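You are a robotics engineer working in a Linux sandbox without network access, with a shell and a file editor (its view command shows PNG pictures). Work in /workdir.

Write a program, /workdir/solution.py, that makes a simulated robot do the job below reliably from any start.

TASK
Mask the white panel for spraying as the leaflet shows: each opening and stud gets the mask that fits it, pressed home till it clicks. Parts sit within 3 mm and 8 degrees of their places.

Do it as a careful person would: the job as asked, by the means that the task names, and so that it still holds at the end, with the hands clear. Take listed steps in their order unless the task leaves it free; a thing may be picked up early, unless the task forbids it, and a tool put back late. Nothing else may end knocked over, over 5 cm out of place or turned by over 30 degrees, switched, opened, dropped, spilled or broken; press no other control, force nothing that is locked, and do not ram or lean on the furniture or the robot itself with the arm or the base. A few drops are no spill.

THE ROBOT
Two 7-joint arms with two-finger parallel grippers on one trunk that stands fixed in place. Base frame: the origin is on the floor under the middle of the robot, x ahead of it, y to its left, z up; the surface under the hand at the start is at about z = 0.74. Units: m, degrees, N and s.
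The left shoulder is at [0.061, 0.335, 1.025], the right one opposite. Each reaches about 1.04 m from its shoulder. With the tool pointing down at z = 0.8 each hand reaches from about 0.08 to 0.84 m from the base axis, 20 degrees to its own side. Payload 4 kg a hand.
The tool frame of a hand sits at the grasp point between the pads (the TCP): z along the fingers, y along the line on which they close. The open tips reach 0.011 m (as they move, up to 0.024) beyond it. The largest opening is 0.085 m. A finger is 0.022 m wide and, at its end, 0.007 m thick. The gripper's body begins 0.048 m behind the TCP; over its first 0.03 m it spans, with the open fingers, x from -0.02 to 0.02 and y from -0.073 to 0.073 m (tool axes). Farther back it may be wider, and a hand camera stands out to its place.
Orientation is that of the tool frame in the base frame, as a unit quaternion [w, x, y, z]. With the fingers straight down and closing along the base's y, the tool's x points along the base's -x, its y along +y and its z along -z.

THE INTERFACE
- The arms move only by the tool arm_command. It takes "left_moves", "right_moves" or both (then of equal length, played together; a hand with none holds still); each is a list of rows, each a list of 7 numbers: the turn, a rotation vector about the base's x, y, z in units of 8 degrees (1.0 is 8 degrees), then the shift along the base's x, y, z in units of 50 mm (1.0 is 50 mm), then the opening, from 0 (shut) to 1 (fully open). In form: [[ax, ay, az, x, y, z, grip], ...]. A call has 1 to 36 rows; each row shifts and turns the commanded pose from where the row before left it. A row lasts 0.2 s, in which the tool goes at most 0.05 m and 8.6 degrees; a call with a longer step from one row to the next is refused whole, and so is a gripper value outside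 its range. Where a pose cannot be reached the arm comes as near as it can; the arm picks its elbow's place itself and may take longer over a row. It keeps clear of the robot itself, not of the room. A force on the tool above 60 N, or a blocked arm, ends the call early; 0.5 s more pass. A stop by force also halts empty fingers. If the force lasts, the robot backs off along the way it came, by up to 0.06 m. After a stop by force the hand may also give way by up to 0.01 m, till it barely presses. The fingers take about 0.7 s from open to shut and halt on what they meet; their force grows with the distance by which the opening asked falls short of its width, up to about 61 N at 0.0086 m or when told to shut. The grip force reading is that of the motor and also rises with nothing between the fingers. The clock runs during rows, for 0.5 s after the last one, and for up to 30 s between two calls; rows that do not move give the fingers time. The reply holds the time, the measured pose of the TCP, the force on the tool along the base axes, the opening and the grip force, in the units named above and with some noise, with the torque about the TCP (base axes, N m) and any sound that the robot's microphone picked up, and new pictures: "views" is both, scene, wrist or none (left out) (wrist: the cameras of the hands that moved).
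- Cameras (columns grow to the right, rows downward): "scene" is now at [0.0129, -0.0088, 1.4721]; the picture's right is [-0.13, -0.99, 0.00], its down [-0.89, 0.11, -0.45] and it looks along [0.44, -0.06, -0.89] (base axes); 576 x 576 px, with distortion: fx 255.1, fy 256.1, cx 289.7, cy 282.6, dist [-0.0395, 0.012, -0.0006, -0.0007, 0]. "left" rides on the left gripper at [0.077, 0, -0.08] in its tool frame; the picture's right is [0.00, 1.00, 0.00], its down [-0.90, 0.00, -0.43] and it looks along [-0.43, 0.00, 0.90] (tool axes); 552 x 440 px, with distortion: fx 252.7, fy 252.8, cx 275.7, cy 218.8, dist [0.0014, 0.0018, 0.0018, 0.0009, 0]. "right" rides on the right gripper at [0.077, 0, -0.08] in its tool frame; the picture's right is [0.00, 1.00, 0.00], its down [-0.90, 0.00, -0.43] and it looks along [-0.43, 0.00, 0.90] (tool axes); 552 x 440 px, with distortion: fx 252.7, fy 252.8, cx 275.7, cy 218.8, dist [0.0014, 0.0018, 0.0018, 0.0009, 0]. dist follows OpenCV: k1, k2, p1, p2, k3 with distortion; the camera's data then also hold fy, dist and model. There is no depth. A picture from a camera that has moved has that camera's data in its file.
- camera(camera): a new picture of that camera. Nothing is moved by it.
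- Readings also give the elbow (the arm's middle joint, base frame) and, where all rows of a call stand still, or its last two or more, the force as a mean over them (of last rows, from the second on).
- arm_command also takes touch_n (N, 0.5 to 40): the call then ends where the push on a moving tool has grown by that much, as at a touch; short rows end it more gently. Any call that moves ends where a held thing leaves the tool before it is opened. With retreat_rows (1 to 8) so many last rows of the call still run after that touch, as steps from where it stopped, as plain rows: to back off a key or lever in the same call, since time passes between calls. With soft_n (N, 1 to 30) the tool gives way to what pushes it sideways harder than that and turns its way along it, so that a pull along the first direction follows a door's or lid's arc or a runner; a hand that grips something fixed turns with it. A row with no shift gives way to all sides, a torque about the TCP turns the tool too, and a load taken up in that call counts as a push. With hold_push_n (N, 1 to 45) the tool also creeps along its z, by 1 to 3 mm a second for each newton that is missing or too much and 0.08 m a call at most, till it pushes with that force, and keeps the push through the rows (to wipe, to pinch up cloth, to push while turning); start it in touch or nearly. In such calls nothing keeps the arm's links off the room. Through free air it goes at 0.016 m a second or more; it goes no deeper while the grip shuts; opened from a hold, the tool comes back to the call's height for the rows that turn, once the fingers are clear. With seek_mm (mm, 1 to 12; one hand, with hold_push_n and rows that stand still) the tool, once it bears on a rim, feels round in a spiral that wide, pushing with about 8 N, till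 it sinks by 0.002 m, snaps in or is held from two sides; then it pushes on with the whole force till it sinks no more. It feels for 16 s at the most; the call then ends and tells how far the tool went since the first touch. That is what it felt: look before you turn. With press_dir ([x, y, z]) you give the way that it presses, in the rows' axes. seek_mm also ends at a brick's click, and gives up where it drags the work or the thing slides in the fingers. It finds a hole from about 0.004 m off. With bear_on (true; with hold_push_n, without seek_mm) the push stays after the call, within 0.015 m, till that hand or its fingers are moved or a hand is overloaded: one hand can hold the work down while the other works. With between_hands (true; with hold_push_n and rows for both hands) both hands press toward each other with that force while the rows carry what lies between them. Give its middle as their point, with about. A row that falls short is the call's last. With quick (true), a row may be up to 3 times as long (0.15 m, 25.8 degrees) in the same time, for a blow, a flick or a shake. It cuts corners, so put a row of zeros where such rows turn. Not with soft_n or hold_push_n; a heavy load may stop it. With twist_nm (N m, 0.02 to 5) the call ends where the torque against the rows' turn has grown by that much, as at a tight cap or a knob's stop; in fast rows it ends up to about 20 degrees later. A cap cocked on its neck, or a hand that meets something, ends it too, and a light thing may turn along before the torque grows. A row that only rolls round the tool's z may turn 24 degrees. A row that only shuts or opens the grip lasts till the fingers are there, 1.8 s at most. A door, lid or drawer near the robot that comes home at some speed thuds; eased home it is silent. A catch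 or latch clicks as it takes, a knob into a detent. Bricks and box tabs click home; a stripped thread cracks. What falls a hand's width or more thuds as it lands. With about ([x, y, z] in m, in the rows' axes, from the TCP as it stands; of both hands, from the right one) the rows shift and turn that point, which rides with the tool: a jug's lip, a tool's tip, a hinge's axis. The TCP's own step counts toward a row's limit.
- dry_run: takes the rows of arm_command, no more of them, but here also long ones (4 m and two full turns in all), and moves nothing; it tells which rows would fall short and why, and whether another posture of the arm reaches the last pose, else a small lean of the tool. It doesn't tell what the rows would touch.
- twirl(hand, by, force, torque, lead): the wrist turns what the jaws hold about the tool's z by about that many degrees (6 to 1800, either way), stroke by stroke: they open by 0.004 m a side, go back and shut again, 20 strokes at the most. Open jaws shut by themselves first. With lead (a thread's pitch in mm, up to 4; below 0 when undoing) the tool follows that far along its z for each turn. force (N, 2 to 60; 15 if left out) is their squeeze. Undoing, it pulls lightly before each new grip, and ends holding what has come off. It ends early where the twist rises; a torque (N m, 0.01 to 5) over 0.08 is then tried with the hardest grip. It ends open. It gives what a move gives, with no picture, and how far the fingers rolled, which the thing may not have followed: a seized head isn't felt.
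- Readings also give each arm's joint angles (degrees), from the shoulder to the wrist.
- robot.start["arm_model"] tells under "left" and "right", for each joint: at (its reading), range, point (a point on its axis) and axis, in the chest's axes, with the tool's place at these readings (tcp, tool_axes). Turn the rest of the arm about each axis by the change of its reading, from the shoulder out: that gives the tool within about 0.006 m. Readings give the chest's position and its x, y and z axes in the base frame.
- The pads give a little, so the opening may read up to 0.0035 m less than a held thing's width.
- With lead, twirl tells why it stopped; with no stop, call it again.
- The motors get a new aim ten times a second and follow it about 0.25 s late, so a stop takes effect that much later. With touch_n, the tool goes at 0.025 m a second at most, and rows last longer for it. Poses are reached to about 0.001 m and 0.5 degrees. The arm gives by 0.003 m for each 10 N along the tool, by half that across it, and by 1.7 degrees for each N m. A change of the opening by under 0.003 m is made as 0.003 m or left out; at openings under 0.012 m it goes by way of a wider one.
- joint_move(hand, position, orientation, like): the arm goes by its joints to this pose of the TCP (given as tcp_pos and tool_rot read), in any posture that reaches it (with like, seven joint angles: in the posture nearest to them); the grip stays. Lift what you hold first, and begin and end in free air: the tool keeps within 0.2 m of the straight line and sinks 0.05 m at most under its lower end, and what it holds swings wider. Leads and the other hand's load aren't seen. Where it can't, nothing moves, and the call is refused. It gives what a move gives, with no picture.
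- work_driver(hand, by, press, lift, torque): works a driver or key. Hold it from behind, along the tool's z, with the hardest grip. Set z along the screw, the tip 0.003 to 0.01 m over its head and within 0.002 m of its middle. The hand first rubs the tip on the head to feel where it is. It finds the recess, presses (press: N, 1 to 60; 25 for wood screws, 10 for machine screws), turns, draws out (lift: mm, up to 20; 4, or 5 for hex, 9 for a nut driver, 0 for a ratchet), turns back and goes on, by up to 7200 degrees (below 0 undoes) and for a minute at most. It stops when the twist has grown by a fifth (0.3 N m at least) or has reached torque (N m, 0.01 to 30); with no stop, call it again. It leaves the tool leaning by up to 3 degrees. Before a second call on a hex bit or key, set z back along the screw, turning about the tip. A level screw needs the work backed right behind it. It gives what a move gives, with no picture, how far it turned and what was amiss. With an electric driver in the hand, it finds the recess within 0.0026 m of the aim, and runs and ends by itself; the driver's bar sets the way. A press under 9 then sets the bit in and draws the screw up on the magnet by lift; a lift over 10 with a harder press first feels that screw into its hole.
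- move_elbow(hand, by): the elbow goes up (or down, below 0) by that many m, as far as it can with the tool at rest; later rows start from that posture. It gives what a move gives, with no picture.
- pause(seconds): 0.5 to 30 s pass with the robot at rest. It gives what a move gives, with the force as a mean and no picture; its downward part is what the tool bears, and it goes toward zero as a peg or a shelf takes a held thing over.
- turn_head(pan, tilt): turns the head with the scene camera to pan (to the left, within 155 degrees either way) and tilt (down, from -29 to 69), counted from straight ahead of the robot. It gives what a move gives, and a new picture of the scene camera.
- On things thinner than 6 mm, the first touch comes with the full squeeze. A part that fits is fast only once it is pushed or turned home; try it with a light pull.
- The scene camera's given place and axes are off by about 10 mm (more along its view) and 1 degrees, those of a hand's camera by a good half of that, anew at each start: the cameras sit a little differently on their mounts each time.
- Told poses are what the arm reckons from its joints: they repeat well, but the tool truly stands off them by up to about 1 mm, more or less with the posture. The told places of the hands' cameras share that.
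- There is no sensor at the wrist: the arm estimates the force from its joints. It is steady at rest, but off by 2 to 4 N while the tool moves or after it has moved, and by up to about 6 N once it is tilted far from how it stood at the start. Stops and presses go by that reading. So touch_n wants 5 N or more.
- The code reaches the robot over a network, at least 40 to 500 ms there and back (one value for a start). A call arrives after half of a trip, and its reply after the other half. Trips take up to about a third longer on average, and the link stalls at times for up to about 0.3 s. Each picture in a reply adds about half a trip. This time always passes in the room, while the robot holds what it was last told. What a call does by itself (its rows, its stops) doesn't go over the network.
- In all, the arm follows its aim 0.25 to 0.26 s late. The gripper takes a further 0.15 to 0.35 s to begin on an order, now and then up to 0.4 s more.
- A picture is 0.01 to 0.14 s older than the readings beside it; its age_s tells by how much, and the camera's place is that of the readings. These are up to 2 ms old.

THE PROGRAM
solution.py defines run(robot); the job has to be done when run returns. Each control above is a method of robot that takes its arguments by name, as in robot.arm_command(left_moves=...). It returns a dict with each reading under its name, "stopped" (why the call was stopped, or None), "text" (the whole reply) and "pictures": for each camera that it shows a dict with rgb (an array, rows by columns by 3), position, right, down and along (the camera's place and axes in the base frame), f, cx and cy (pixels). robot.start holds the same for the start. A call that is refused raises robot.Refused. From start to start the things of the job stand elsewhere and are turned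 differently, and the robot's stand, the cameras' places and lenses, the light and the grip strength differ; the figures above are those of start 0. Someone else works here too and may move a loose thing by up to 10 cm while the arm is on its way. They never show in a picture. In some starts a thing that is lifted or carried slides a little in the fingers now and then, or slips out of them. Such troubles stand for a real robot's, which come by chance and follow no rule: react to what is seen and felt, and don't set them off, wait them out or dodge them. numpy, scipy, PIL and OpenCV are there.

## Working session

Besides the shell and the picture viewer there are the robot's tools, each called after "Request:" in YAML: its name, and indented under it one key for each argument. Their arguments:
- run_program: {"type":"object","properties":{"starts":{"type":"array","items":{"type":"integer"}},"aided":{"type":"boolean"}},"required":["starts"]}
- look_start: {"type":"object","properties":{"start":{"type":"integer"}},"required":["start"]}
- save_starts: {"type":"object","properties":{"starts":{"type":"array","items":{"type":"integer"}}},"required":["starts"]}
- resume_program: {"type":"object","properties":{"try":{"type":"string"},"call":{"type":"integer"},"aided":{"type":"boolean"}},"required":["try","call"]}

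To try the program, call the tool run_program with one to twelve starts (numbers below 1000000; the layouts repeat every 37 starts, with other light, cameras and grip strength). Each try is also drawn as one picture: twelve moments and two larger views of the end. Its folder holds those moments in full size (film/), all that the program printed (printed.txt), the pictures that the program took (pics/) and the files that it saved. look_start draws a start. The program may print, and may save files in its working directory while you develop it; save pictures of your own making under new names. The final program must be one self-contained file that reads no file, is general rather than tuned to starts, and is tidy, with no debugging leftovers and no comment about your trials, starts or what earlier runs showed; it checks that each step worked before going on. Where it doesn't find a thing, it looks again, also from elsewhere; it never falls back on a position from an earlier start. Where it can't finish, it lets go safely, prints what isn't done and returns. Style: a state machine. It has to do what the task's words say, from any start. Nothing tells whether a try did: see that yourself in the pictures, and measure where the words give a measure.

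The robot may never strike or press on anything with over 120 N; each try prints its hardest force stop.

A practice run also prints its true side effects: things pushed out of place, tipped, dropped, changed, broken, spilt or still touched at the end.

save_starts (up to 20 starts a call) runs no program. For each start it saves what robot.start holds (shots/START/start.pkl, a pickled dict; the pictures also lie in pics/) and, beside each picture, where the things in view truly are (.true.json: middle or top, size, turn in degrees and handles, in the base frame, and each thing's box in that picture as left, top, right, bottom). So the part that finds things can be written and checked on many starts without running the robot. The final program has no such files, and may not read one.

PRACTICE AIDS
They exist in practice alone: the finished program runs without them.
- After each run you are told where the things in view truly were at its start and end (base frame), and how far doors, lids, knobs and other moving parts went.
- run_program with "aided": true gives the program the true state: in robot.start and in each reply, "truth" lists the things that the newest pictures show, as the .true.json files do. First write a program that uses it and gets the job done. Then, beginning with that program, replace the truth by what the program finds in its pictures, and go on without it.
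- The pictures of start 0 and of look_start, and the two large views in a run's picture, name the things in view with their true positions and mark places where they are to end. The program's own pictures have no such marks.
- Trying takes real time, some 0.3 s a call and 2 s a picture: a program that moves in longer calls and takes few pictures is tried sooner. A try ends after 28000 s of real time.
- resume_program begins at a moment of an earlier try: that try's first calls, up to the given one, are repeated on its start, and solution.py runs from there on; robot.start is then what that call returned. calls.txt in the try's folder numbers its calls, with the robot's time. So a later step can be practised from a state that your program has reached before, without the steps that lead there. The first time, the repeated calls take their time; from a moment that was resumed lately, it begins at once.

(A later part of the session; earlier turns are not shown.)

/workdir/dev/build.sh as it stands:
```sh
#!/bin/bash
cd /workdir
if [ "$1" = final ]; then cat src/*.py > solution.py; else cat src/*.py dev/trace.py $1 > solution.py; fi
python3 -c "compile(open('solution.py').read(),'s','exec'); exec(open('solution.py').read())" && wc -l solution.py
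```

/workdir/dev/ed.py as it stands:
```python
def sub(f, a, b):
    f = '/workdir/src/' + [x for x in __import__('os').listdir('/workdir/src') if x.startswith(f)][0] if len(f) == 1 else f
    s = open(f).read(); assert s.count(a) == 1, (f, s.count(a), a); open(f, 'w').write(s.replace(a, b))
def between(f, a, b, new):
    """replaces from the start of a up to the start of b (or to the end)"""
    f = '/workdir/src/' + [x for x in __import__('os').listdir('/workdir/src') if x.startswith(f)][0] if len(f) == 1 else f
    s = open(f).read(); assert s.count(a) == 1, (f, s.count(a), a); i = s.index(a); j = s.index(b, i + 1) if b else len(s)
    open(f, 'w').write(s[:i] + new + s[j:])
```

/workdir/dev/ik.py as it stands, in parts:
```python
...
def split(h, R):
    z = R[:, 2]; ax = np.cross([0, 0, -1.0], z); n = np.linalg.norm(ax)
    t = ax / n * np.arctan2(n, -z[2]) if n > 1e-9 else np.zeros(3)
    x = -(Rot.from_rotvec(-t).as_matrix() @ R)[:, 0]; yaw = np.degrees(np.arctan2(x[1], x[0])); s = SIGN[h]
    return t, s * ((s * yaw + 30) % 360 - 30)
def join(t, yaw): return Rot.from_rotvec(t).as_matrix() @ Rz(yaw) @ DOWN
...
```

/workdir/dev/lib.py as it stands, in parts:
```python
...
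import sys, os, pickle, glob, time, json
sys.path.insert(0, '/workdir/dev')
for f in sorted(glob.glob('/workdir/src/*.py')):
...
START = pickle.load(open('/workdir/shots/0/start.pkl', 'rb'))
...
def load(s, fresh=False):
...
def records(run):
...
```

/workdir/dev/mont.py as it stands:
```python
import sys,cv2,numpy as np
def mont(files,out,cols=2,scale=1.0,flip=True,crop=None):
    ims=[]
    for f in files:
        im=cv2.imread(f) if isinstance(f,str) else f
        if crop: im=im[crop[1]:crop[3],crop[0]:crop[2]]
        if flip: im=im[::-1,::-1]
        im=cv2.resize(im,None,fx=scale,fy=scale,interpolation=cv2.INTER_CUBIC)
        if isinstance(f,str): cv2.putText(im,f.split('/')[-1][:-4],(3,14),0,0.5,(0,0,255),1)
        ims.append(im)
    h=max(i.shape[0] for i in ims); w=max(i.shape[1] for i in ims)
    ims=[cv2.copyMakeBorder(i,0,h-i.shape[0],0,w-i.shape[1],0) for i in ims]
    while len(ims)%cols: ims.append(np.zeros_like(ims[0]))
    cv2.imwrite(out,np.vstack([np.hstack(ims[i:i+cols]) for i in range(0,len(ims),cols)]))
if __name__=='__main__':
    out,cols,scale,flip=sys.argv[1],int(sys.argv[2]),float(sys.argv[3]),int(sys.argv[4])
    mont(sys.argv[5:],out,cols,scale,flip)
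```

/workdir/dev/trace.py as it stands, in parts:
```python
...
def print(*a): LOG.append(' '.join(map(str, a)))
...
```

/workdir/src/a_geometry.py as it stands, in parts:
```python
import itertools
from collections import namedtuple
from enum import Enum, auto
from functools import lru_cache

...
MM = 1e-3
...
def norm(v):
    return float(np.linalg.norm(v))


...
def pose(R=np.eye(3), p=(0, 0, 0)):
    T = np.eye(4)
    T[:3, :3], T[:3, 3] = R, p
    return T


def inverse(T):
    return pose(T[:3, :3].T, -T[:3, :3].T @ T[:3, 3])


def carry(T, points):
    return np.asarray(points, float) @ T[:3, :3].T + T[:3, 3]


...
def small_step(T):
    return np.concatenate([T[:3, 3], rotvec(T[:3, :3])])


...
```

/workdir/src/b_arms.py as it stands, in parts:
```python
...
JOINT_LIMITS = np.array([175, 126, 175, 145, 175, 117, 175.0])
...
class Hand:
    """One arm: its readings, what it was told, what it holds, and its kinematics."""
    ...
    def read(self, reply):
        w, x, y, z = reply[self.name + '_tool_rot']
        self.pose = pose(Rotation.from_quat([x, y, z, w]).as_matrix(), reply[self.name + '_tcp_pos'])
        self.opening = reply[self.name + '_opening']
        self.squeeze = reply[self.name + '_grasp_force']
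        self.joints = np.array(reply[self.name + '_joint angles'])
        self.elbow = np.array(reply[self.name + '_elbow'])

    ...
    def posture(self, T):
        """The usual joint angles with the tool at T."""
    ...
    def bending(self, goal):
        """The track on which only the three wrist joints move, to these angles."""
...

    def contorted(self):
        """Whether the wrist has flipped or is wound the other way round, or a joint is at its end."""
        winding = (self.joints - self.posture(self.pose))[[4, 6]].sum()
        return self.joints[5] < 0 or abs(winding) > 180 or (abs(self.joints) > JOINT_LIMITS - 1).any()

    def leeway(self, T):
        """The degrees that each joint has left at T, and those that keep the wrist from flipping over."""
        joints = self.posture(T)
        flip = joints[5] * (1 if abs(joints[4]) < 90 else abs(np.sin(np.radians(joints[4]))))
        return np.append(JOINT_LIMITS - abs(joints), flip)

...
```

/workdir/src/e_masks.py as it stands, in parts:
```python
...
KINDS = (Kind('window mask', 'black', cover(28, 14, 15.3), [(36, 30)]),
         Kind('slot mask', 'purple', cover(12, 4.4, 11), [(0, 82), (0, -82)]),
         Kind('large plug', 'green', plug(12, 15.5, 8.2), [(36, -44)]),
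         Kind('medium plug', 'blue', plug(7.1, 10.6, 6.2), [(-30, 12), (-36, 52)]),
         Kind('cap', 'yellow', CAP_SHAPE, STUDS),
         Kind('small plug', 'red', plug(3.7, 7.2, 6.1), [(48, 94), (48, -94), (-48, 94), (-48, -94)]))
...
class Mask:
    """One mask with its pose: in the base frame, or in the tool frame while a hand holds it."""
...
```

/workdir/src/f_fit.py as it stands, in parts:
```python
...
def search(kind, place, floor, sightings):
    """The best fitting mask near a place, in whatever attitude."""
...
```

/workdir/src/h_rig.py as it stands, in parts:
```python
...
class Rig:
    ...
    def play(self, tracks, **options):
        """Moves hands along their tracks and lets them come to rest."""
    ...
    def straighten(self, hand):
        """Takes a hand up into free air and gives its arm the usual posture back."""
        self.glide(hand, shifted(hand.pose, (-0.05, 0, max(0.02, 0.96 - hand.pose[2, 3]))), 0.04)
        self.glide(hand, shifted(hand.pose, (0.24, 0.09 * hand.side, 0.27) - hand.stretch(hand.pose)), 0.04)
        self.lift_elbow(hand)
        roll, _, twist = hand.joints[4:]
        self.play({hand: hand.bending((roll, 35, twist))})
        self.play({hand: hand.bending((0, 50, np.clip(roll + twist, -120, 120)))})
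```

View /tmp/m.png

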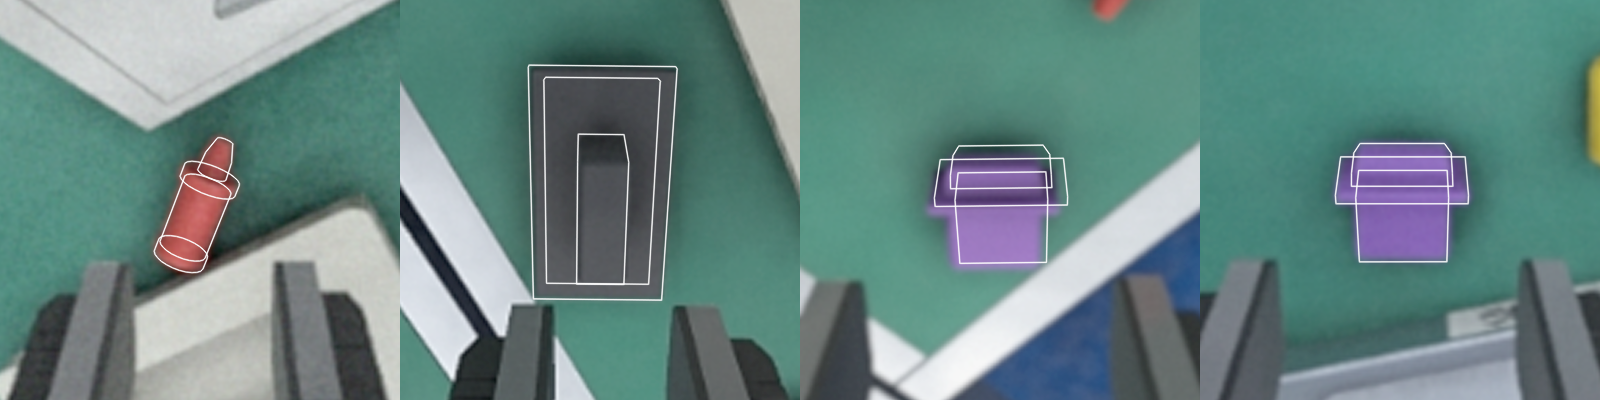

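```bash
cd /workdir; python3 - <<'E'
import sys; sys.path.insert(0,'dev')
from lib import *
for run,c,name in (('030_start165',20,'window mask'),('030_start17',54,'slot mask'),('030_start43',51,'slot mask')):
    R=records(run); i=[k for k,r in enumerate(R) if r['call']==c and r['state']=='pick'][0]
    for r in R[i:i+3]:
        print(run,r['call'],r['state'],[(o['centre'],o.get('turn',o.get('yaw'))) for o in r['truth'] if o['name']==name])
    r=R[i]; v=r['views'][0]; J=[j for j in pickle.load(open(f'runs/{run}/joints.pkl','rb')) if j[0]>c+2][:4]
    h=v.hand.name
    m=Mask(KINDS[r['mask'][0]],r['mask'][1])
    o=min([o for o in r['truth'] if o['name']==name],key=lambda o:norm(m.middle-o['centre']))
    for j in J:
        v.hand.read(j[2]); print('   true middle in tool', (carry(inverse(v.hand.pose),o['centre'])/MM).round(1), v.hand.joints.round(), v.hand.pose[:3,1].round(3))
    print('   mount', small_step(v.hand.mount_error)/MM)
E
```

```text
030_start165 20 pick [([0.528, 0.423, 0.755], -25.0)]
030_start165 29 survey [([0.528, 0.423, 0.755], -25.0)]
030_start165 48 pick [([0.527, 0.422, 0.78], -24.0)]
   true middle in tool [ 27.2 -11.5  58.1] [-10.  36.   4. 104.  -4.  40.  42.] [-0.446 -0.895  0.002]
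   true middle in tool [ 26.6 -11.1  57.4] [-10.  36.   4. 104.  -4.  40.  43.] [-0.453 -0.891  0.002]
   true middle in tool [ 26.4 -11.1  58.3] [-10.  36.   4. 104.  -4.  40.  43.] [-0.453 -0.891  0.002]
   true middle in tool [ 27.2 -10.1  38.7] [ -9.  38.   4. 105.  -4.  37.  42.] [-0.448 -0.894 -0.003]
   mount [-4.4914  6.4874 11.1441  5.053   0.5492 -8.3999]
030_start17 54 pick [([0.412, 0.429, 0.748], -127.0), ([0.609, 0.251, 0.748], 172.0)]
030_start17 61 survey [([0.412, 0.429, 0.748], -127.0), ([0.609, 0.251, 0.748], 172.0)]
030_start17 83 pick [([0.412, 0.43, 0.772], -126.0), ([0.609, 0.251, 0.748], 172.0)]
   true middle in tool [-12.8 -31.5  54.8] [141. -36. 142. 122.  41.  38.  16.] [-0.705 -0.709  0.003]
   true middle in tool [-14.1 -31.   31.4] [143. -39. 145. 124.  46.  34.  12.] [-0.708 -0.706 -0.002]
   true middle in tool [-12.5 -31.4  70.5] [138. -35. 138. 122.  40.  41.  16.] [-0.705 -0.709  0.003]
   true middle in tool [-12.6 -31.5  70.3] [138. -35. 138. 122.  40.  41.  16.] [-0.705 -0.709  0.003]
   mount [ 3.3686  1.6642 14.887  10.69   12.2938 12.0282]
030_start43 51 pick [([0.421, 0.31, 0.748], 23.0), ([0.433, -0.087, 0.748], 59.0)]
030_start43 58 survey [([0.421, 0.31, 0.748], 23.0), ([0.433, -0.087, 0.748], 59.0)]
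030_start43 81 pick [([0.421, 0.31, 0.748], 23.0), ([0.435, -0.085, 0.772], 56.0)]
   true middle in tool [  7.2 -21.7  52.9] [ 10.  46. -42. 103.  46.  47.  89.] [0.262 0.965 0.003]
   true middle in tool [  7.5 -21.5  28.5] [ 11.  48. -40. 104.  48.  44.  87.] [0.262 0.965 0.001]
   true middle in tool [  6.8 -21.5  68.5] [  9.  45. -43. 102.  44.  49.  91.] [ 0.262  0.965 -0.003]
   true middle in tool [  6.7 -21.4  68.4] [  9.  45. -43. 102.  44.  49.  91.] [ 0.262  0.965 -0.003]
   mount [ 1.7402  2.1166 -8.778   6.7537  3.5594 -1.4385]
```

```bash
cd /workdir; python3 - <<'E'
import pickle, glob, re, numpy as np
np.set_printoptions(precision=3, suppress=True, linewidth=200)
tot=0; out=[]; hs=[]
for d in sorted(glob.glob('runs/02[256]_*')+glob.glob('runs/030_*')):
    try: L=open(d+'/log.txt').read(); J=pickle.load(open(d+'/joints.pkl','rb'))
    except Exception as e: continue
    m=re.search(r'panel \[\s*(\S+)\s+(\S+?)\s*\]',L)
    if not m: continue
    px,py=float(m.group(1))/1e3,float(m.group(2))/1e3; prev={}
    for c,s,r in J:
        for h in ('left','right'):
            held=r[h+'_opening']>0.004 and r[h+'_grasp_force']>1.5; p=np.array(r[h+'_tcp_pos'])-(px-0.21,py,0.74)
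            if held:
                tot+=1; hs.append(p[2])
                if p[0]<0.015 and p[2]>0.07: out.append((d[5:],c,s,h,p))
            if prev.get(h) and not held and r[h+'_opening']<0.004: print('slip',d[5:],c,s,h,p)
            prev[h]=held
print(tot,len(out),np.percentile(hs,[50,90,99]))
for o in out[:30]: print(*o)
E
```

```text
slip 022_start12 459 hand_over right [ 0.09  -0.064  0.073]
slip 025_start18 426 seat left [ 0.126 -0.007  0.123]
slip 025_start19 245 hand_over right [ 0.095 -0.002  0.077]
slip 025_start4 188 hand_over right [ 0.125 -0.257  0.111]
slip 026_start10 29 seat left [0.241 0.1   0.108]
slip 026_start9 814 pick left [0.172 0.051 0.111]
slip 030_start17 92 hand_over left [0.108 0.03  0.105]
slip 030_start37 127 seat right [ 0.109 -0.159  0.123]
slip 030_start37 440 hand_over right [0.073 0.078 0.078]
slip 030_start42 485 pick left [0.303 0.199 0.034]
slip 030_start43 412 pick right [0.021 0.006 0.052]
slip 030_start51 205 pick right [ 0.3   -0.163  0.056]
slip 030_start81 555 seat left [0.214 0.215 0.128]
7469 72 [0.103 0.124 0.254]
022_start12 356 seat right [-0.015 -0.5    0.22 ]
022_start4 198 recover right [-0.022 -0.303  0.28 ]
022_start4 199 recover right [-0.022 -0.303  0.28 ]
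022_start4 200 recover right [-0.072 -0.302  0.3  ]
022_start4 201 recover right [-0.072 -0.302  0.3  ]
022_start4 202 recover right [-0.122 -0.302  0.32 ]
022_start4 203 recover right [-0.122 -0.302  0.32 ]
022_start4 204 recover right [-0.172 -0.302  0.34 ]
022_start4 205 recover right [-0.172 -0.302  0.34 ]
022_start4 206 recover right [-0.222 -0.302  0.361]
022_start4 207 recover right [-0.222 -0.302  0.361]
022_start4 208 recover right [-0.272 -0.302  0.381]
022_start4 209 recover right [-0.272 -0.302  0.381]
022_start4 210 recover right [-0.323 -0.302  0.401]
022_start4 211 recover right [-0.322 -0.302  0.401]
022_start4 212 recover right [-0.372 -0.302  0.421]
022_start4 213 recover right [-0.373 -0.302  0.421]
022_start4 214 recover right [-0.423 -0.302  0.441]
022_start4 215 recover right [-0.423 -0.302  0.441]
022_start4 216 recover right [-0.473 -0.303  0.462]
022_start4 217 recover right [-0.473 -0.302  0.461]
022_start4 218 recover right [-0.476 -0.301  0.461]
022_start4 219 recover right [-0.476 -0.301  0.462]
022_start4 220 recover right [-0.477 -0.301  0.462]
022_start4 221 recover right [-0.477 -0.301  0.462]
022_start4 222 recover right [-0.479 -0.3    0.462]
022_start4 223 set_down right [-0.481 -0.299  0.463]
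022_start4 224 finish right [-0.48  -0.299  0.368]
025_start15 451 seat left [-0.066  0.499  0.22 ]
025_start15 452 recover left [-0.066  0.499  0.22 ]
```

```bash
cd /workdir; python3 - <<'E'
import pickle, glob, re, numpy as np
np.set_printoptions(precision=3, suppress=True, linewidth=200)
for d in sorted(glob.glob('runs/02[256]_*')+glob.glob('runs/030_*')):
    if '022_start4' in d: continue
    L=open(d+'/log.txt').read(); J=pickle.load(open(d+'/joints.pkl','rb'))
    m=re.search(r'panel \[\s*(\S+)\s+(\S+?)\s*\]',L)
    if not m: continue
    px,py=float(m.group(1))/1e3,float(m.group(2))/1e3; last=-9
    for c,s,r in J:
        for h in ('left','right'):
            held=r[h+'_opening']>0.004 and r[h+'_grasp_force']>1.5; p=np.array(r[h+'_tcp_pos'])-(px-0.21,py,0.74)
            if held and p[0]<0.015 and p[2]>0.07:
                if c>last+2: print(d[5:],c,s,h,p,r[h+'_tcp_pos'])
                last=c
E
grep -h -B1 UNFLIP runs/02[56]*/log.txt runs/030*/log.txt | grep -A1 "^\[" | paste - - 2>/dev/null | head -0; python3 - <<'E'
import glob,re,collections
n=collections.Counter()
for f in glob.glob('/workdir/runs/02[56]_*/log.txt')+glob.glob('/workdir/runs/030_*/log.txt'):
    for l in open(f):
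        if l.startswith('['): head=l.split()
        if 'UNFLIP' in l: n[head[2], len(head)>3 and head[3]==l.split()[1] and head[2]!='PICK']+=1
print(n)
E
```

```text
022_start12 356 seat right [-0.015 -0.5    0.22 ] [0.4005, -0.4001, 0.9601]
025_start15 451 seat left [-0.066  0.499  0.22 ] [0.3999, 0.3991, 0.9601]
025_start15 494 seat right [-0.066 -0.3    0.22 ] [0.3996, -0.4, 0.9599]
025_start16 115 seat right [-0.16  -0.42   0.251] [0.3562, -0.421, 0.9905]
026_start0 144 seat right [-0.015 -0.3    0.221] [0.3989, -0.3996, 0.9606]
026_start13 84 hand_over left [-0.052  0.456  0.245] [0.3134, 0.4055, 0.9852]
026_start9 188 seat left [-0.064  0.394  0.253] [0.3009, 0.3441, 0.9932]
030_start17 36 seat left [-0.064  0.321  0.246] [0.301, 0.4216, 0.9864]
030_start37 75 seat right [-0.117 -0.321  0.245] [0.2985, -0.4203, 0.9853]
030_start42 33 seat left [-0.064  0.421  0.245] [0.3011, 0.4205, 0.9852]
030_start43 31 seat left [-0.066  0.419  0.246] [0.2991, 0.4198, 0.9856]
030_start51 74 seat right [-0.116 -0.322  0.245] [0.3002, -0.421, 0.9848]
030_start51 174 seat left [-0.116  0.411  0.265] [0.2997, 0.3122, 1.0052]
030_start81 42 seat left [-0.113  0.417  0.245] [0.3013, 0.417, 0.9847]
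Counter({('PICK', False): 19, ('SEAT', False): 11, ('SEAT', True): 9, ('SURVEY', False): 5, ('LOCATE', False): 4, ('RECOVER', False): 2, ('SET_DOWN', False): 1, ('HAND_OVER', True): 1})
```

```bash
cd /workdir; python3 - <<'E'
import pickle, numpy as np
for run,c0,h in (('025_start16',115,'right'),('026_start13',84,'left'),('026_start9',188,'left'),('030_start17',36,'left'),('030_start37',75,'right'),('030_start42',33,'left'),('030_start43',31,'left'),('030_start51',74,'right'),('030_start51',174,'left'),('030_start81',42,'left')):
    J=pickle.load(open(f'runs/{run}/joints.pkl','rb')); print(run); last=None; out=[]
    for c,s,r in J:
        j=np.array(r[h+'_joint angles'])
        if c<c0 and (last is None or abs(j-last).max()>35): out.append('   %d %s %s %s'%(c,s,j.round().astype(int).tolist(),np.round(r[h+'_tcp_pos'],2).tolist())); last=j
    print('\n'.join(out[-4:]))
E
```

```text
025_start16
   79 pick [27, 13, 48, 112, -12, 59, 156] [0.4, -0.4, 0.96]
   99 hand_over [23, 58, 45, 81, -89, 95, -47] [0.63, -0.08, 0.9]
   110 seat [39, 61, 56, 61, -64, 74, 116] [0.7, -0.07, 0.87]
   111 seat [37, 61, 46, 49, -38, 71, 175] [0.72, -0.08, 0.87]
026_start13
   48 hand_over [19, 44, 3, 109, -83, 50, -36] [0.48, -0.03, 0.85]
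   59 seat [87, 26, 31, 126, 91, 40, -128] [0.47, 0.05, 0.98]
   60 seat [89, 65, 26, 122, 96, 49, -144] [0.47, 0.05, 0.82]
   75 pick [25, 53, 45, 76, 138, -64, -114] [0.65, 0.29, 0.83]
026_start9
   148 seat [156, -68, 135, 84, -33, 54, 34] [0.57, 0.03, 0.88]
   166 pick [125, -15, 132, 112, 13, 58, 130] [0.4, 0.4, 0.96]
   175 hand_over [156, -45, 127, 110, -20, 28, 92] [0.48, 0.02, 0.91]
   185 seat [175, -71, 94, 83, 67, 74, 54] [0.52, -0.03, 0.87]
030_start17
   19 locate [151, -33, 142, 83, 8, 76, 13] [0.52, 0.3, 0.98]
   22 locate [152, -42, 125, 108, 49, 28, 82] [0.58, 0.16, 0.88]
   24 locate [109, -28, 101, 113, 30, 65, 109] [0.4, 0.4, 0.96]
   26 pick [143, -37, 148, 103, 26, 48, 19] [0.5, 0.43, 0.84]
030_start37
   52 pick [126, -20, 134, 117, -3, 39, 26] [0.46, -0.34, 0.93]
   53 pick [110, -25, 105, 113, 27, 63, 114] [0.4, -0.4, 0.96]
   60 hand_over [145, -41, 147, 103, -31, 52, -120] [0.51, -0.19, 0.91]
   71 seat [162, -60, 116, 76, 49, 72, 14] [0.61, -0.17, 0.86]
030_start42
   17 locate [166, -45, 125, 103, 58, 32, 65] [0.58, 0.06, 0.88]
   19 locate [108, -32, 96, 113, 35, 68, 104] [0.4, 0.4, 0.96]
   29 seat [168, -36, 168, 109, 12, 36, 134] [0.49, 0.33, 0.8]
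   30 seat [175, -76, 90, 70, 77, 94, 31] [0.6, 0.07, 0.85]
030_start43
   17 locate [164, -44, 125, 104, 57, 31, 67] [0.58, 0.08, 0.88]
   19 locate [108, -31, 97, 113, 34, 67, 105] [0.4, 0.4, 0.96]
   21 pick [166, -66, 130, 46, 45, 81, 70] [0.73, 0.29, 0.84]
   28 seat [175, -72, 94, 58, 73, 96, 37] [0.64, 0.1, 0.89]
030_start51
   52 pick [126, -20, 134, 118, -4, 39, 27] [0.46, -0.34, 0.93]
   53 pick [110, -25, 105, 113, 28, 63, 113] [0.4, -0.4, 0.96]
   61 hand_over [145, -41, 147, 103, -30, 52, -120] [0.51, -0.2, 0.91]
   70 seat [162, -59, 116, 76, 49, 71, 14] [0.61, -0.17, 0.86]
030_start51
   137 seat [163, -74, 132, 69, -26, 56, 24] [0.63, -0.02, 0.88]
   153 pick [123, -16, 128, 112, 14, 59, 129] [0.4, 0.4, 0.96]
   161 hand_over [164, -51, 140, 101, -47, 34, 30] [0.53, -0.02, 0.9]
   171 seat [175, -75, 93, 76, 68, 72, 24] [0.56, -0.05, 0.86]
030_start81
   26 locate [75, -28, 70, 123, 13, 47, 125] [0.4, 0.33, 1.02]
   29 locate [111, -23, 108, 112, 25, 62, 116] [0.4, 0.4, 0.96]
   31 pick [165, -64, 136, 49, 40, 78, 85] [0.72, 0.32, 0.84]
   39 seat [175, -79, 90, 53, 81, 96, 45] [0.68, 0.11, 0.85]
```

```bash
cd /workdir; grep -h -i -A2 "JOINT_MOVE\|refus\|^recover:" runs/022_start4/log.txt | head -8 | cut -c1-260; grep -c JOINT_MOVE runs/019*/log.txt runs/022*/log.txt; python3 - <<'E'
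import pickle, glob, numpy as np
for d in sorted(glob.glob('runs/022_*')):
    J=pickle.load(open(d+'/joints.pkl','rb')); calls=[l.split() for l in open(d+'/calls.txt')]
    for l in calls:
        if 'joint_move' in l:
            c=int(l[0]); a=[j for j in J if j[0]<c][-1]; b=[j for j in J if j[0]>=c][0]
            for h in ('left','right'):
                ja,jb=np.array(a[2][h+'_joint angles']),np.array(b[2][h+'_joint angles'])
                if abs(ja-jb).max()>10 and 'start4' not in d: print(d[5:],c,h,ja.round().astype(int).tolist(),jb.round().astype(int).tolist())
E
```

```text
recover: it found no way there; nothing moved
[196 361s] RECOVER right open 20.0 pitch 80
recover: it found no way there; nothing moved
[198 363s] RECOVER right open 20.0 pitch 80
recover: it found no way there; nothing moved
[200 366s] RECOVER right open 20.0 pitch 80
recover: it found no way there; nothing moved
[202 368s] RECOVER right open 20.0 pitch 80
runs/022_start1/log.txt:4
runs/022_start11/log.txt:3
runs/022_start12/log.txt:4
runs/022_start4/log.txt:1
runs/022_start5/log.txt:1
runs/022_start6/log.txt:1
022_start1 79 left [74, 50, -4, 89, -100, -81, 42] [-67, 17, -70, 100, 16, 75, 124]
022_start1 177 right [95, 41, 28, 105, -117, -57, 46] [-66, 17, -70, 99, 17, 75, 123]
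022_start1 201 right [93, 48, 22, 97, -113, -67, 42] [-67, 17, -70, 100, 17, 75, 123]
022_start1 291 left [90, 40, 18, 102, -115, -64, 45] [-67, 17, -70, 100, 16, 75, 123]
022_start11 189 right [94, 48, 24, 97, -114, -66, 43] [-66, 17, -70, 99, 17, 75, 123]
022_start11 239 left [87, 42, 20, 98, -115, -61, 49] [-66, 17, -69, 100, 16, 75, 124]
022_start11 460 right [92, 60, 38, 82, -133, -50, 60] [-67, 17, -70, 99, 16, 75, 123]
022_start12 96 left [96, 40, 36, 123, -94, -49, 67] [-66, 17, -70, 99, 16, 75, 124]
022_start12 373 left [-7, 51, 3, 75, 121, -94, -47] [-66, 17, -70, 99, 17, 75, 123]
022_start12 469 left [11, 22, 11, 90, -8, 68, 173] [-66, 17, -70, 99, 17, 75, 123]
022_start12 517 right [-22, 69, -80, 129, -10, -32, 36] [-67, 18, -71, 99, 17, 75, 122]
022_start5 114 left [93, 45, 22, 91, -122, -66, 53] [-67, 17, -69, 100, 16, 75, 124]
022_start6 76 right [94, 43, 19, 106, -108, -65, 80] [-66, 17, -70, 99, 16, 75, 123]grep: runs/019*/log.txt: No such file or directory
```

```bash
cd /workdir; python3 - <<'E'
import sys; sys.path.insert(0,'/workdir/dev')
from ed import *
sub('a', "from collections import namedtuple\n", "from collections import namedtuple\nfrom contextlib import suppress\n")
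between('b', "    def contorted(self):", "    def leeway(self, T):", '''    def contorted(self):
        """Whether the wrist or an idle shoulder has flipped, the wrist is wound round, or a joint is at its end."""
        flipped = self.joints[5] < 0 or self.joints[1] < -20 and self.load is None
        winding = (self.joints - self.posture(self.pose))[[4, 6]].sum()
        return flipped or abs(winding) > 180 or (abs(self.joints) > JOINT_LIMITS - 1).any()

''')
sub('h', """        self.play({hand: hand.bending((0, 50, np.clip(roll + twist, -120, 120)))})
""", """        self.play({hand: hand.bending((0, 50, np.clip(roll + twist, -120, 120)))})
        x, y, z, w = Rotation.from_matrix(hand.park[:3, :3]).as_quat().tolist()
        with suppress(self.robot.Refused):
            self.read(self.robot.joint_move(hand=hand.name, position=hand.park[:3, 3].tolist(),
                                            orientation=[w, x, y, z], like=hand.posture(hand.park).tolist()))
""")
E
dev/build.sh; python3 - <<'E'
import sys; sys.path.insert(0,'/workdir/dev')
from lib import *
for n in ('left','right'):
    h=Hand(n,START); print(h.posture(h.park).round())
E
```

```text
2274 solution.py
[-59.  19. -61. 111.  19.  61. 120.]
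[-59.  19. -61. 111.  19.  61. 120.]
```

Request:
run_program:
  starts: [42,88,91,46]
  aided: true

```text
start 42: the program ran to its end; ended at 1024 s after 539 calls; force stops 1, the hardest at 60 N; side effects: none; picture: runs/031_start42/film.png
truly, at the start (base frame, m): window mask middle [0.486, 0.332, 0.755], turned 39.0 degrees; slot mask middle [0.403, 0.103, 0.748], turned 110.0 degrees; slot mask middle [0.713, 0.323, 0.748], turned 171.0 degrees; large masking plug middle [0.434, -0.267, 0.757], turned -130.0 degrees; medium masking plug middle [0.481, 0.052, 0.749], turned -57.0 degrees; medium masking plug middle [0.427, -0.102, 0.749], turned 30.0 degrees; masking cap middle [0.612, -0.148, 0.746], turned -81.0 degrees; masking cap middle [0.455, -0.021, 0.746], turned 180.0 degrees; masking cap middle [0.537, -0.158, 0.746], turned 0.0 degrees; small masking plug middle [0.479, 0.111, 0.747], turned 121.0 degrees; small masking plug middle [0.483, -0.031, 0.747], turned 137.0 degrees; small masking plug middle [0.387, 0.197, 0.747], turned -133.0 degrees; small masking plug middle [0.666, 0.207, 0.747], turned 52.0 degrees; sample cover middle [0.485, 0.46, 0.755], turned 0.0 degrees; brown mailer right inner wall middle [0.365, 0.543, 0.741], turned to 0.0 degrees (shut 90.0, open 0.0); brown mailer right wall top middle [0.365, 0.575, 0.741], turned to 0.0 degrees (shut 90.0, open 0.0)
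truly, at the end (base frame, m): window mask middle [0.611, 0.03, 0.79], turned 90.0 degrees; slot mask middle [0.575, -0.082, 0.79], turned -91.0 degrees; slot mask middle [0.575, 0.082, 0.79], turned -90.0 degrees; large masking plug middle [0.611, -0.044, 0.79], turned 23.0 degrees; medium masking plug middle [0.539, 0.052, 0.79], turned -52.0 degrees; medium masking plug middle [0.545, 0.012, 0.79], turned 42.0 degrees; masking cap middle [0.529, -0.024, 0.794], turned 82.0 degrees; masking cap middle [0.567, -0.038, 0.794], turned 128.0 degrees; masking cap middle [0.529, -0.058, 0.794], turned 128.0 degrees; small masking plug middle [0.527, 0.094, 0.79], turned 163.0 degrees; small masking plug middle [0.527, -0.094, 0.79], turned -41.0 degrees; small masking plug middle [0.623, -0.094, 0.79], turned 152.0 degrees; small masking plug middle [0.623, 0.094, 0.79], turned 160.0 degrees; sample cover middle [0.485, 0.46, 0.755], turned 0.0 degrees; retaining ring middle [0.49, -0.41, 0.748], turned 90.0 degrees; air cap middle [0.49, -0.49, 0.758], turned -90.0 degrees
truly, parts that move: brown mailer right inner wall turns from 90 (shut) to 0 (open) degrees: 0 at the start, 0 to 0 on the way, 0 at the end; brown mailer right wall top turns from 90 (shut) to 0 (open) degrees: 0 at the start, 0 to 0 on the way, 0 at the end
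END calls 539 sim 1024 real 956 seated 13

start 88: the program ran to its end; ended at 1287 s after 613 calls; force stops 0; side effects: none; picture: runs/031_start88/film.png
truly, at the start (base frame, m): window mask middle [0.67, 0.125, 0.762], turned -90.0 degrees; slot mask middle [0.495, -0.002, 0.748], turned 116.0 degrees; slot mask middle [0.443, -0.007, 0.748], turned -94.0 degrees; large masking plug middle [0.724, -0.43, 0.757], turned -179.0 degrees; medium masking plug middle [0.706, -0.262, 0.749], turned 178.0 degrees; medium masking plug middle [0.45, -0.219, 0.749], turned -134.0 degrees; masking cap middle [0.62, -0.299, 0.755], turned -3.0 degrees; masking cap middle [0.502, -0.152, 0.746], turned 15.0 degrees; masking cap middle [0.474, -0.265, 0.746], turned -74.0 degrees; small masking plug middle [0.453, 0.153, 0.747], turned -37.0 degrees; small masking plug middle [0.528, -0.131, 0.747], turned -150.0 degrees; small masking plug middle [0.464, 0.231, 0.747], turned -64.0 degrees; small masking plug middle [0.514, -0.208, 0.747], turned 2.0 degrees; retaining ring middle [0.54, -0.51, 0.748], turned 90.0 degrees; clogged nozzle middle [0.65, -0.537, 0.762], turned 90.0 degrees; air cap middle [0.54, -0.59, 0.758], turned -90.0 degrees
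truly, at the end (base frame, m): window mask middle [0.661, -0.07, 0.79], turned -90.0 degrees; slot mask middle [0.625, -0.182, 0.79], turned -90.0 degrees; slot mask middle [0.625, -0.018, 0.79], turned -90.0 degrees; large masking plug middle [0.661, -0.144, 0.79], turned -14.0 degrees; medium masking plug middle [0.595, -0.088, 0.79], turned -135.0 degrees; medium masking plug middle [0.589, -0.048, 0.79], turned 135.0 degrees; masking cap middle [0.617, -0.138, 0.794], turned -32.0 degrees; masking cap middle [0.579, -0.124, 0.794], turned 9.0 degrees; masking cap middle [0.579, -0.158, 0.794], turned 158.0 degrees; small masking plug middle [0.577, -0.194, 0.79], turned -14.0 degrees; small masking plug middle [0.673, -0.006, 0.79], turned 85.0 degrees; small masking plug middle [0.673, -0.194, 0.79], turned -18.0 degrees; small masking plug middle [0.577, -0.006, 0.79], turned -135.0 degrees; brown mailer right inner wall middle [0.415, 0.443, 0.741], turned to 0.0 degrees (shut 90.0, open 0.0); brown mailer right wall top middle [0.415, 0.475, 0.741], turned to 0.0 degrees (shut 90.0, open 0.0); brown mailer right outer wall middle [0.415, 0.508, 0.741], turned to -0.0 degrees (shut 90.0, open 0.0)
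truly, parts that move: brown mailer right inner wall turns from 90 (shut) to 0 (open) degrees: 0 at the start, 0 to 0 on the way, 0 at the end; brown mailer right wall top turns from 90 (shut) to 0 (open) degrees: 0 at the start, 0 to 0 on the way, 0 at the end; brown mailer right outer wall turns from 90 (shut) to 0 (open) degrees: -0 at the start, -0 to -0 on the way, -0 at the end
END calls 613 sim 1286 real 1211 seated 13

start 91: the program ran to its end; ended at 952 s after 490 calls; force stops 0; side effects: none; picture: runs/031_start91/film.png
truly, at the start (base frame, m): window mask middle [0.501, 0.426, 0.755], turned -27.0 degrees; slot mask middle [0.391, 0.404, 0.748], turned -135.0 degrees; slot mask middle [0.609, 0.251, 0.748], turned 172.0 degrees; large masking plug middle [0.454, -0.05, 0.757], turned 85.0 degrees; medium masking plug middle [0.441, -0.223, 0.749], turned 74.0 degrees; medium masking plug middle [0.52, -0.047, 0.749], turned -136.0 degrees; masking cap middle [0.4, -0.081, 0.746], turned 44.0 degrees; masking cap middle [0.48, 0.005, 0.746], turned -94.0 degrees; masking cap middle [0.43, -0.099, 0.746], turned -116.0 degrees; small masking plug middle [0.398, 0.144, 0.747], turned -82.0 degrees; small masking plug middle [0.416, 0.336, 0.747], turned -71.0 degrees; small masking plug middle [0.449, 0.088, 0.747], turned 98.0 degrees; small masking plug middle [0.397, 0.273, 0.747], turned -95.0 degrees; sample cover middle [0.485, 0.56, 0.755], turned 0.0 degrees; retaining ring middle [0.49, -0.31, 0.748], turned 90.0 degrees; leaflet middle [0.775, 0.063, 0.873], turned -88.0 degrees
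truly, at the end (base frame, m): window mask middle [0.611, 0.13, 0.79], turned -90.0 degrees; slot mask middle [0.575, 0.018, 0.79], turned -90.0 degrees; slot mask middle [0.575, 0.182, 0.79], turned -90.0 degrees; large masking plug middle [0.611, 0.056, 0.79], turned -37.0 degrees; medium masking plug middle [0.545, 0.112, 0.79], turned 31.0 degrees; medium masking plug middle [0.539, 0.152, 0.79], turned 157.0 degrees; masking cap middle [0.567, 0.062, 0.794], turned 24.0 degrees; masking cap middle [0.529, 0.076, 0.794], turned 81.0 degrees; small masking plug middle [0.527, 0.006, 0.79], turned -33.0 degrees; small masking plug middle [0.527, 0.194, 0.79], turned 3.0 degrees; small masking plug middle [0.623, 0.006, 0.79], turned 150.0 degrees; small masking plug middle [0.623, 0.194, 0.79], turned 13.0 degrees; air cap middle [0.49, -0.39, 0.758], turned -90.0 degrees; retaining ring middle [0.49, -0.31, 0.748], turned 90.0 degrees; sample cover middle [0.485, 0.56, 0.755], turned 0.0 degrees; new nozzle middle [0.6, -0.383, 0.762], turned 90.0 degrees
truly, parts that move: brown mailer right inner wall turns from 90 (shut) to 0 (open) degrees: 0 at the start, 0 to 0 on the way, 0 at the end
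END calls 490 sim 952 real 868 seated 13

start 46: the program ran to its end; ended at 1109 s after 480 calls; force stops 0; side effects: none; picture: runs/031_start46/film.png
truly, at the start (base frame, m): window mask middle [0.481, 0.283, 0.755], turned -176.0 degrees; slot mask middle [0.481, 0.017, 0.748], turned -115.0 degrees; slot mask middle [0.395, 0.252, 0.748], turned -101.0 degrees; large masking plug middle [0.388, -0.202, 0.757], turned 111.0 degrees; medium masking plug middle [0.449, -0.146, 0.749], turned -129.0 degrees; medium masking plug middle [0.51, -0.39, 0.749], turned 86.0 degrees; masking cap middle [0.532, -0.252, 0.76], turned 172.0 degrees; masking cap middle [0.426, -0.274, 0.746], turned 57.0 degrees; masking cap middle [0.648, -0.361, 0.746], turned -88.0 degrees; small masking plug middle [0.433, 0.138, 0.747], turned 65.0 degrees; small masking plug middle [0.696, 0.207, 0.747], turned -136.0 degrees; small masking plug middle [0.418, -0.087, 0.747], turned -138.0 degrees; small masking plug middle [0.562, 0.303, 0.747], turned -111.0 degrees; sample cover middle [0.485, 0.41, 0.755], turned 0.0 degrees; brown mailer right inner wall middle [0.365, 0.493, 0.741], turned to 0.0 degrees (shut 90.0, open 0.0); brown mailer right wall top middle [0.365, 0.525, 0.741], turned to 0.0 degrees (shut 90.0, open 0.0)
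truly, at the end (base frame, m): window mask middle [0.611, -0.02, 0.79], turned 90.0 degrees; slot mask middle [0.575, -0.132, 0.79], turned -90.0 degrees; slot mask middle [0.575, 0.032, 0.79], turned -90.0 degrees; large masking plug middle [0.611, -0.094, 0.79], turned 148.0 degrees; medium masking plug middle [0.539, 0.002, 0.79], turned -137.0 degrees; medium masking plug middle [0.545, -0.038, 0.79], turned -151.0 degrees; masking cap middle [0.529, -0.074, 0.794], turned -148.0 degrees; masking cap middle [0.529, -0.108, 0.794], turned 50.0 degrees; masking cap middle [0.567, -0.088, 0.794], turned -164.0 degrees; small masking plug middle [0.527, -0.144, 0.79], turned -163.0 degrees; small masking plug middle [0.527, 0.044, 0.79], turned 154.0 degrees; small masking plug middle [0.623, 0.044, 0.79], turned -145.0 degrees; small masking plug middle [0.623, -0.144, 0.79], turned 151.0 degrees; sample cover middle [0.485, 0.41, 0.755], turned 0.0 degrees; retaining ring middle [0.49, -0.46, 0.748], turned 90.0 degrees; brown mailer right inner wall middle [0.365, 0.493, 0.741], turned to 0.0 degrees (shut 90.0, open 0.0)
truly, parts that move: brown mailer right inner wall turns from 90 (shut) to 0 (open) degrees: 0 at the start, 0 to 0 on the way, 0 at the end; brown mailer right wall top turns from 90 (shut) to 0 (open) degrees: 0 at the start, 0 to 0 on the way, 0 at the end; brown mailer right front ear turns from 90 (shut) to 0 (open) degrees: -0 at the start, -0 to -0 on the way, -0 at the end; brown mailer right outer wall turns from 90 (shut) to 0 (open) degrees: -0 at the start, -0 to -0 on the way, -0 at the end
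END calls 480 sim 1108 real 974 seated 13
```

```bash
cd /workdir && python3 dev/odd.py 031 2>&1 | tail -40; cat dev/build.sh; wc -l src/*
```

```text
    UNFLIP right [  43.   -8.   58.  123.    8.   62. -169.]
    JOINT_MOVE right
    found b0.95 p0.88 p0.90 g0.94 b0.88 b0.88 y0.86 y0.88 y0.73 r0.85 r0.85 r0.86 r0.88 panel [624.4 -99.8]
[33 82s] SEAT left open 30.5 pitch 10
    stopped: stopped in row 9 (left hand): it sank and bears again, or is held from two sides; the commanded pose is now the measured one
    press 8:4.6[0.7,0.1] 7(-1,0) o32.0 | S8:-2.2[2.4,0.5] 3(1,0) o32.0* | 3:-2.2[2.3,0.5] 2(2,0) o32.0*
[127 294s] SEAT right open 14.7 pitch 0
    UNFLIP left [ 85.  12. 120. 123. 169. -64. -10.]
    JOINT_MOVE left
[216 489s] PICK yellow [-123  -53    7] tilt 90 right cost 1.5 lean 0 pitch 90 w 13 gap 4.0 hollow 0.93
    hollow -0.32
[235 532s] SEAT left open 9.5 pitch 10
    press 8:12.7[0.6,0.6] 7(0,2) o9.5 | 8:13.2[-0.3,-1.4] 7(-1,1) o9.5 | 8:12.9[-0.7,-0.5] 7(1,1) o9.5 | 8:13.3[1.7,-1.2] 7(0,1) o9.5 | 8:13.0[0.2,2.0] 6(1,1) o9.5 | 8:13.1[-1.2,0.3] 6(0,1) o9.5 | 8:1
seat: the cap didn't go in
[287 620s] RECOVER left open 9.5 pitch 171
[299 643s] SEAT right open 9.2 pitch 10
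    press 8:14.7[0.6,0.1] 8(-2,-1) o12.0 | 8:15.0[-0.6,-0.2] 9(-4,-1) o12.0 | 8:15.1[-0.5,2.7] 9(-2,-0) o12.0 | 8:14.8[0.6,-1.2] 8(-3,0) o12.0 | 8:14.9[-1.5,1.6] 8(-3,0) o12.0 | 8:14.6[1.9,1.2] 7(-0,0
seat: the cap didn't go in
[353 740s] RECOVER right open 12.0 pitch 171
[402 845s] SEAT left open 9.5 pitch 10
    press 8:13.1[0.8,-1.4] 8(-1,2) o9.5 | 8:1.2[-0.2,0.7] 3(1,-1) o12.5 | 22:-0.0[-0.0,0.4] 23(-0,2) o12.5* | 3:-0.1[0.2,0.2] 2(2,-0) o12.5*
[603 1254s] INSPECT 
    UNFLIP right [ 64. -18.  70. 123. -46. -20.  58.]
    JOINT_MOVE right
forces 8 34 22 34 22 22 - - 22 22 22 22 22 22 22 | moves 1
== 031_start91 END calls 490 sim 952 real 868 seated 13
[0 0s] LOCATE 
    found b0.93 p0.89 p0.86 g0.93 b0.89 b0.89 y0.89 y0.91 y0.91 r0.86 r0.85 r0.85 r0.86 panel [574.5 100.9]
[76 148s] PICK purple [ 34 151   8] tilt 96 left cost 7.9 lean 36 pitch 60 w 31 gap 1.5 
    UNFLIP left [ 62. -15.  69. 123. -35. -13.  91.]
    JOINT_MOVE left
[104 214s] SEAT right open 22.1 pitch 21
[179 351s] PICK blue [ -55 -147   10] tilt 100 left cost 1.4 lean 0 pitch 100 w 35 gap 4.0 MOVE 
    UNFLIP right [ 57. -13.  67. 123. -33. -15.  42.]
    JOINT_MOVE right
[210 422s] SEAT left open 12.0 pitch 0
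    text: right hand out of reach, approached as far as the arm can: row 1 (row 1: the arm would meet the other arm; short by 0.011 m and 0.0 degrees)
[273 552s] PICK yellow [-130  -89    7] tilt 90 left cost 1.3 lean 0 pitch 90 w 13 gap 4.0 hollow 3.12
[332 677s] HAND_OVER left open 9.7 pitch 89
forces 22 34 22 22 22 22 22 22 22 22 22 22 22 | moves 3
#!/bin/bash
cd /workdir
if [ "$1" = final ]; then cat src/*.py > solution.py; else cat src/*.py dev/trace.py $1 > solution.py; fi
python3 -c "compile(open('solution.py').read(),'s','exec'); exec(open('solution.py').read())" && wc -l solution.py
   134 src/a_geometry.py
   185 src/b_arms.py
    92 src/c_camera.py
   185 src/d_panel.py
    99 src/e_masks.py
   253 src/f_fit.py
   224 src/g_bench.py
   233 src/h_rig.py
   336 src/i_plan.py
   402 src/j_job.py
  2143 total
```

```bash
cd /workdir && python3 dev/odd.py 031 2>&1 | cut -c1-260 | head -60
```

```text
== 031_start42 END calls 539 sim 1024 real 956 seated 13
[0 0s] LOCATE 
    UNFLIP left [ 70. -22.  70. 123.  16.  64. 163.]
    JOINT_MOVE left
    found b0.93 p0.90 p0.87 g0.94 b0.88 b0.89 y0.88 y0.82 y0.90 r0.85 r0.87 r0.88 r0.88 panel [575.3  -0.2]
[471 911s] PICK red [ 91 206   7] tilt 92 left cost 3.2 lean 16 pitch 84 w 15 gap 2.5 MOVE 
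    stopped: stopped in row 3 (left hand): the force on the tool passed its limit at 60 N (the readings are from after the stop); the commanded pose is now the mea
pick: the small plug slipped as it was lifted
[479 925s] RECOVER left open 0.0 pitch 84
[482 930s] SURVEY 
    found r0.84 panel [575.3  -0.2]
forces 22 34 22 34 22 22 22 22 22 22 22 8 22 | moves 5
== 031_start46 END calls 480 sim 1108 real 974 seated 13
[0 0s] LOCATE 
    found b0.94 p0.89 p0.92 g0.92 b0.89 b0.89 y0.89 y0.88 y0.89 r0.86 r0.85 r0.87 r0.88 panel [575.3 -50.3]
[86 199s] SET_DOWN right open 30.1 pitch 73
    UNFLIP left [ 86.  12. 121. 123. 169. -64.  -9.]
    JOINT_MOVE left
[129 322s] PICK green [-186 -151   17] tilt 0 right cost 0.2 lean 0 pitch 0 w 17 gap 4.0 
    UNFLIP left [ 66. -19.  70. 123. -13. -10.  31.]
    JOINT_MOVE left
forces 22 34 22 34 22 22 22 22 22 22 22 22 22 | moves 2
== 031_start88 END calls 613 sim 1286 real 1211 seated 13
[0 0s] LOCATE 
    UNFLIP right [  43.   -8.   58.  123.    8.   62. -169.]
    JOINT_MOVE right
    found b0.95 p0.88 p0.90 g0.94 b0.88 b0.88 y0.86 y0.88 y0.73 r0.85 r0.85 r0.86 r0.88 panel [624.4 -99.8]
[33 82s] SEAT left open 30.5 pitch 10
    stopped: stopped in row 9 (left hand): it sank and bears again, or is held from two sides; the commanded pose is now the measured one
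    press 8:4.6[0.7,0.1] 7(-1,0) o32.0 | S8:-2.2[2.4,0.5] 3(1,0) o32.0* | 3:-2.2[2.3,0.5] 2(2,0) o32.0*
[127 294s] SEAT right open 14.7 pitch 0
    UNFLIP left [ 85.  12. 120. 123. 169. -64. -10.]
    JOINT_MOVE left
[216 489s] PICK yellow [-123  -53    7] tilt 90 right cost 1.5 lean 0 pitch 90 w 13 gap 4.0 hollow 0.93
    hollow -0.32
[235 532s] SEAT left open 9.5 pitch 10
    press 8:12.7[0.6,0.6] 7(0,2) o9.5 | 8:13.2[-0.3,-1.4] 7(-1,1) o9.5 | 8:12.9[-0.7,-0.5] 7(1,1) o9.5 | 8:13.3[1.7,-1.2] 7(0,1) o9.5 | 8:13.0[0.2,2.0] 6(1,1) o9.5 | 8:13.1[-1.2,0.3] 6(0,1) o9.5 | 8:1
seat: the cap didn't go in
[287 620s] RECOVER left open 9.5 pitch 171
[299 643s] SEAT right open 9.2 pitch 10
    press 8:14.7[0.6,0.1] 8(-2,-1) o12.0 | 8:15.0[-0.6,-0.2] 9(-4,-1) o12.0 | 8:15.1[-0.5,2.7] 9(-2,-0) o12.0 | 8:14.8[0.6,-1.2] 8(-3,0) o12.0 | 8:14.9[-1.5,1.6] 8(-3,0) o12.0 | 8:14.6[1.9,1.2] 7(-0,0
seat: the cap didn't go in
[353 740s] RECOVER right open 12.0 pitch 171
[402 845s] SEAT left open 9.5 pitch 10
    press 8:13.1[0.8,-1.4] 8(-1,2) o9.5 | 8:1.2[-0.2,0.7] 3(1,-1) o12.5 | 22:-0.0[-0.0,0.4] 23(-0,2) o12.5* | 3:-0.1[0.2,0.2] 2(2,-0) o12.5*
[603 1254s] INSPECT 
    UNFLIP right [ 64. -18.  70. 123. -46. -20.  58.]
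    JOINT_MOVE right
forces 8 34 22 34 22 22 - - 22 22 22 22 22 22 22 | moves 1
== 031_start91 END calls 490 sim 952 real 868 seated 13
[0 0s] LOCATE 
    found b0.93 p0.89 p0.86 g0.93 b0.89 b0.89 y0.89 y0.91 y0.91 r0.86 r0.85 r0.85 r0.86 panel [574.5 100.9]
[76 148s] PICK purple [ 34 151   8] tilt 96 left cost 7.9 lean 36 pitch 60 w 31 gap 1.5 
    UNFLIP left [ 62. -15.  69. 123. -35. -13.  91.]
    JOINT_MOVE left
[104 214s] SEAT right open 22.1 pitch 21
[179 351s] PICK blue [ -55 -147   10] tilt 100 left cost 1.4 lean 0 pitch 100 w 35 gap 4.0 MOVE 
    UNFLIP right [ 57. -13.  67. 123. -33. -15.  42.]
    JOINT_MOVE right
[210 422s] SEAT left open 12.0 pitch 0
```

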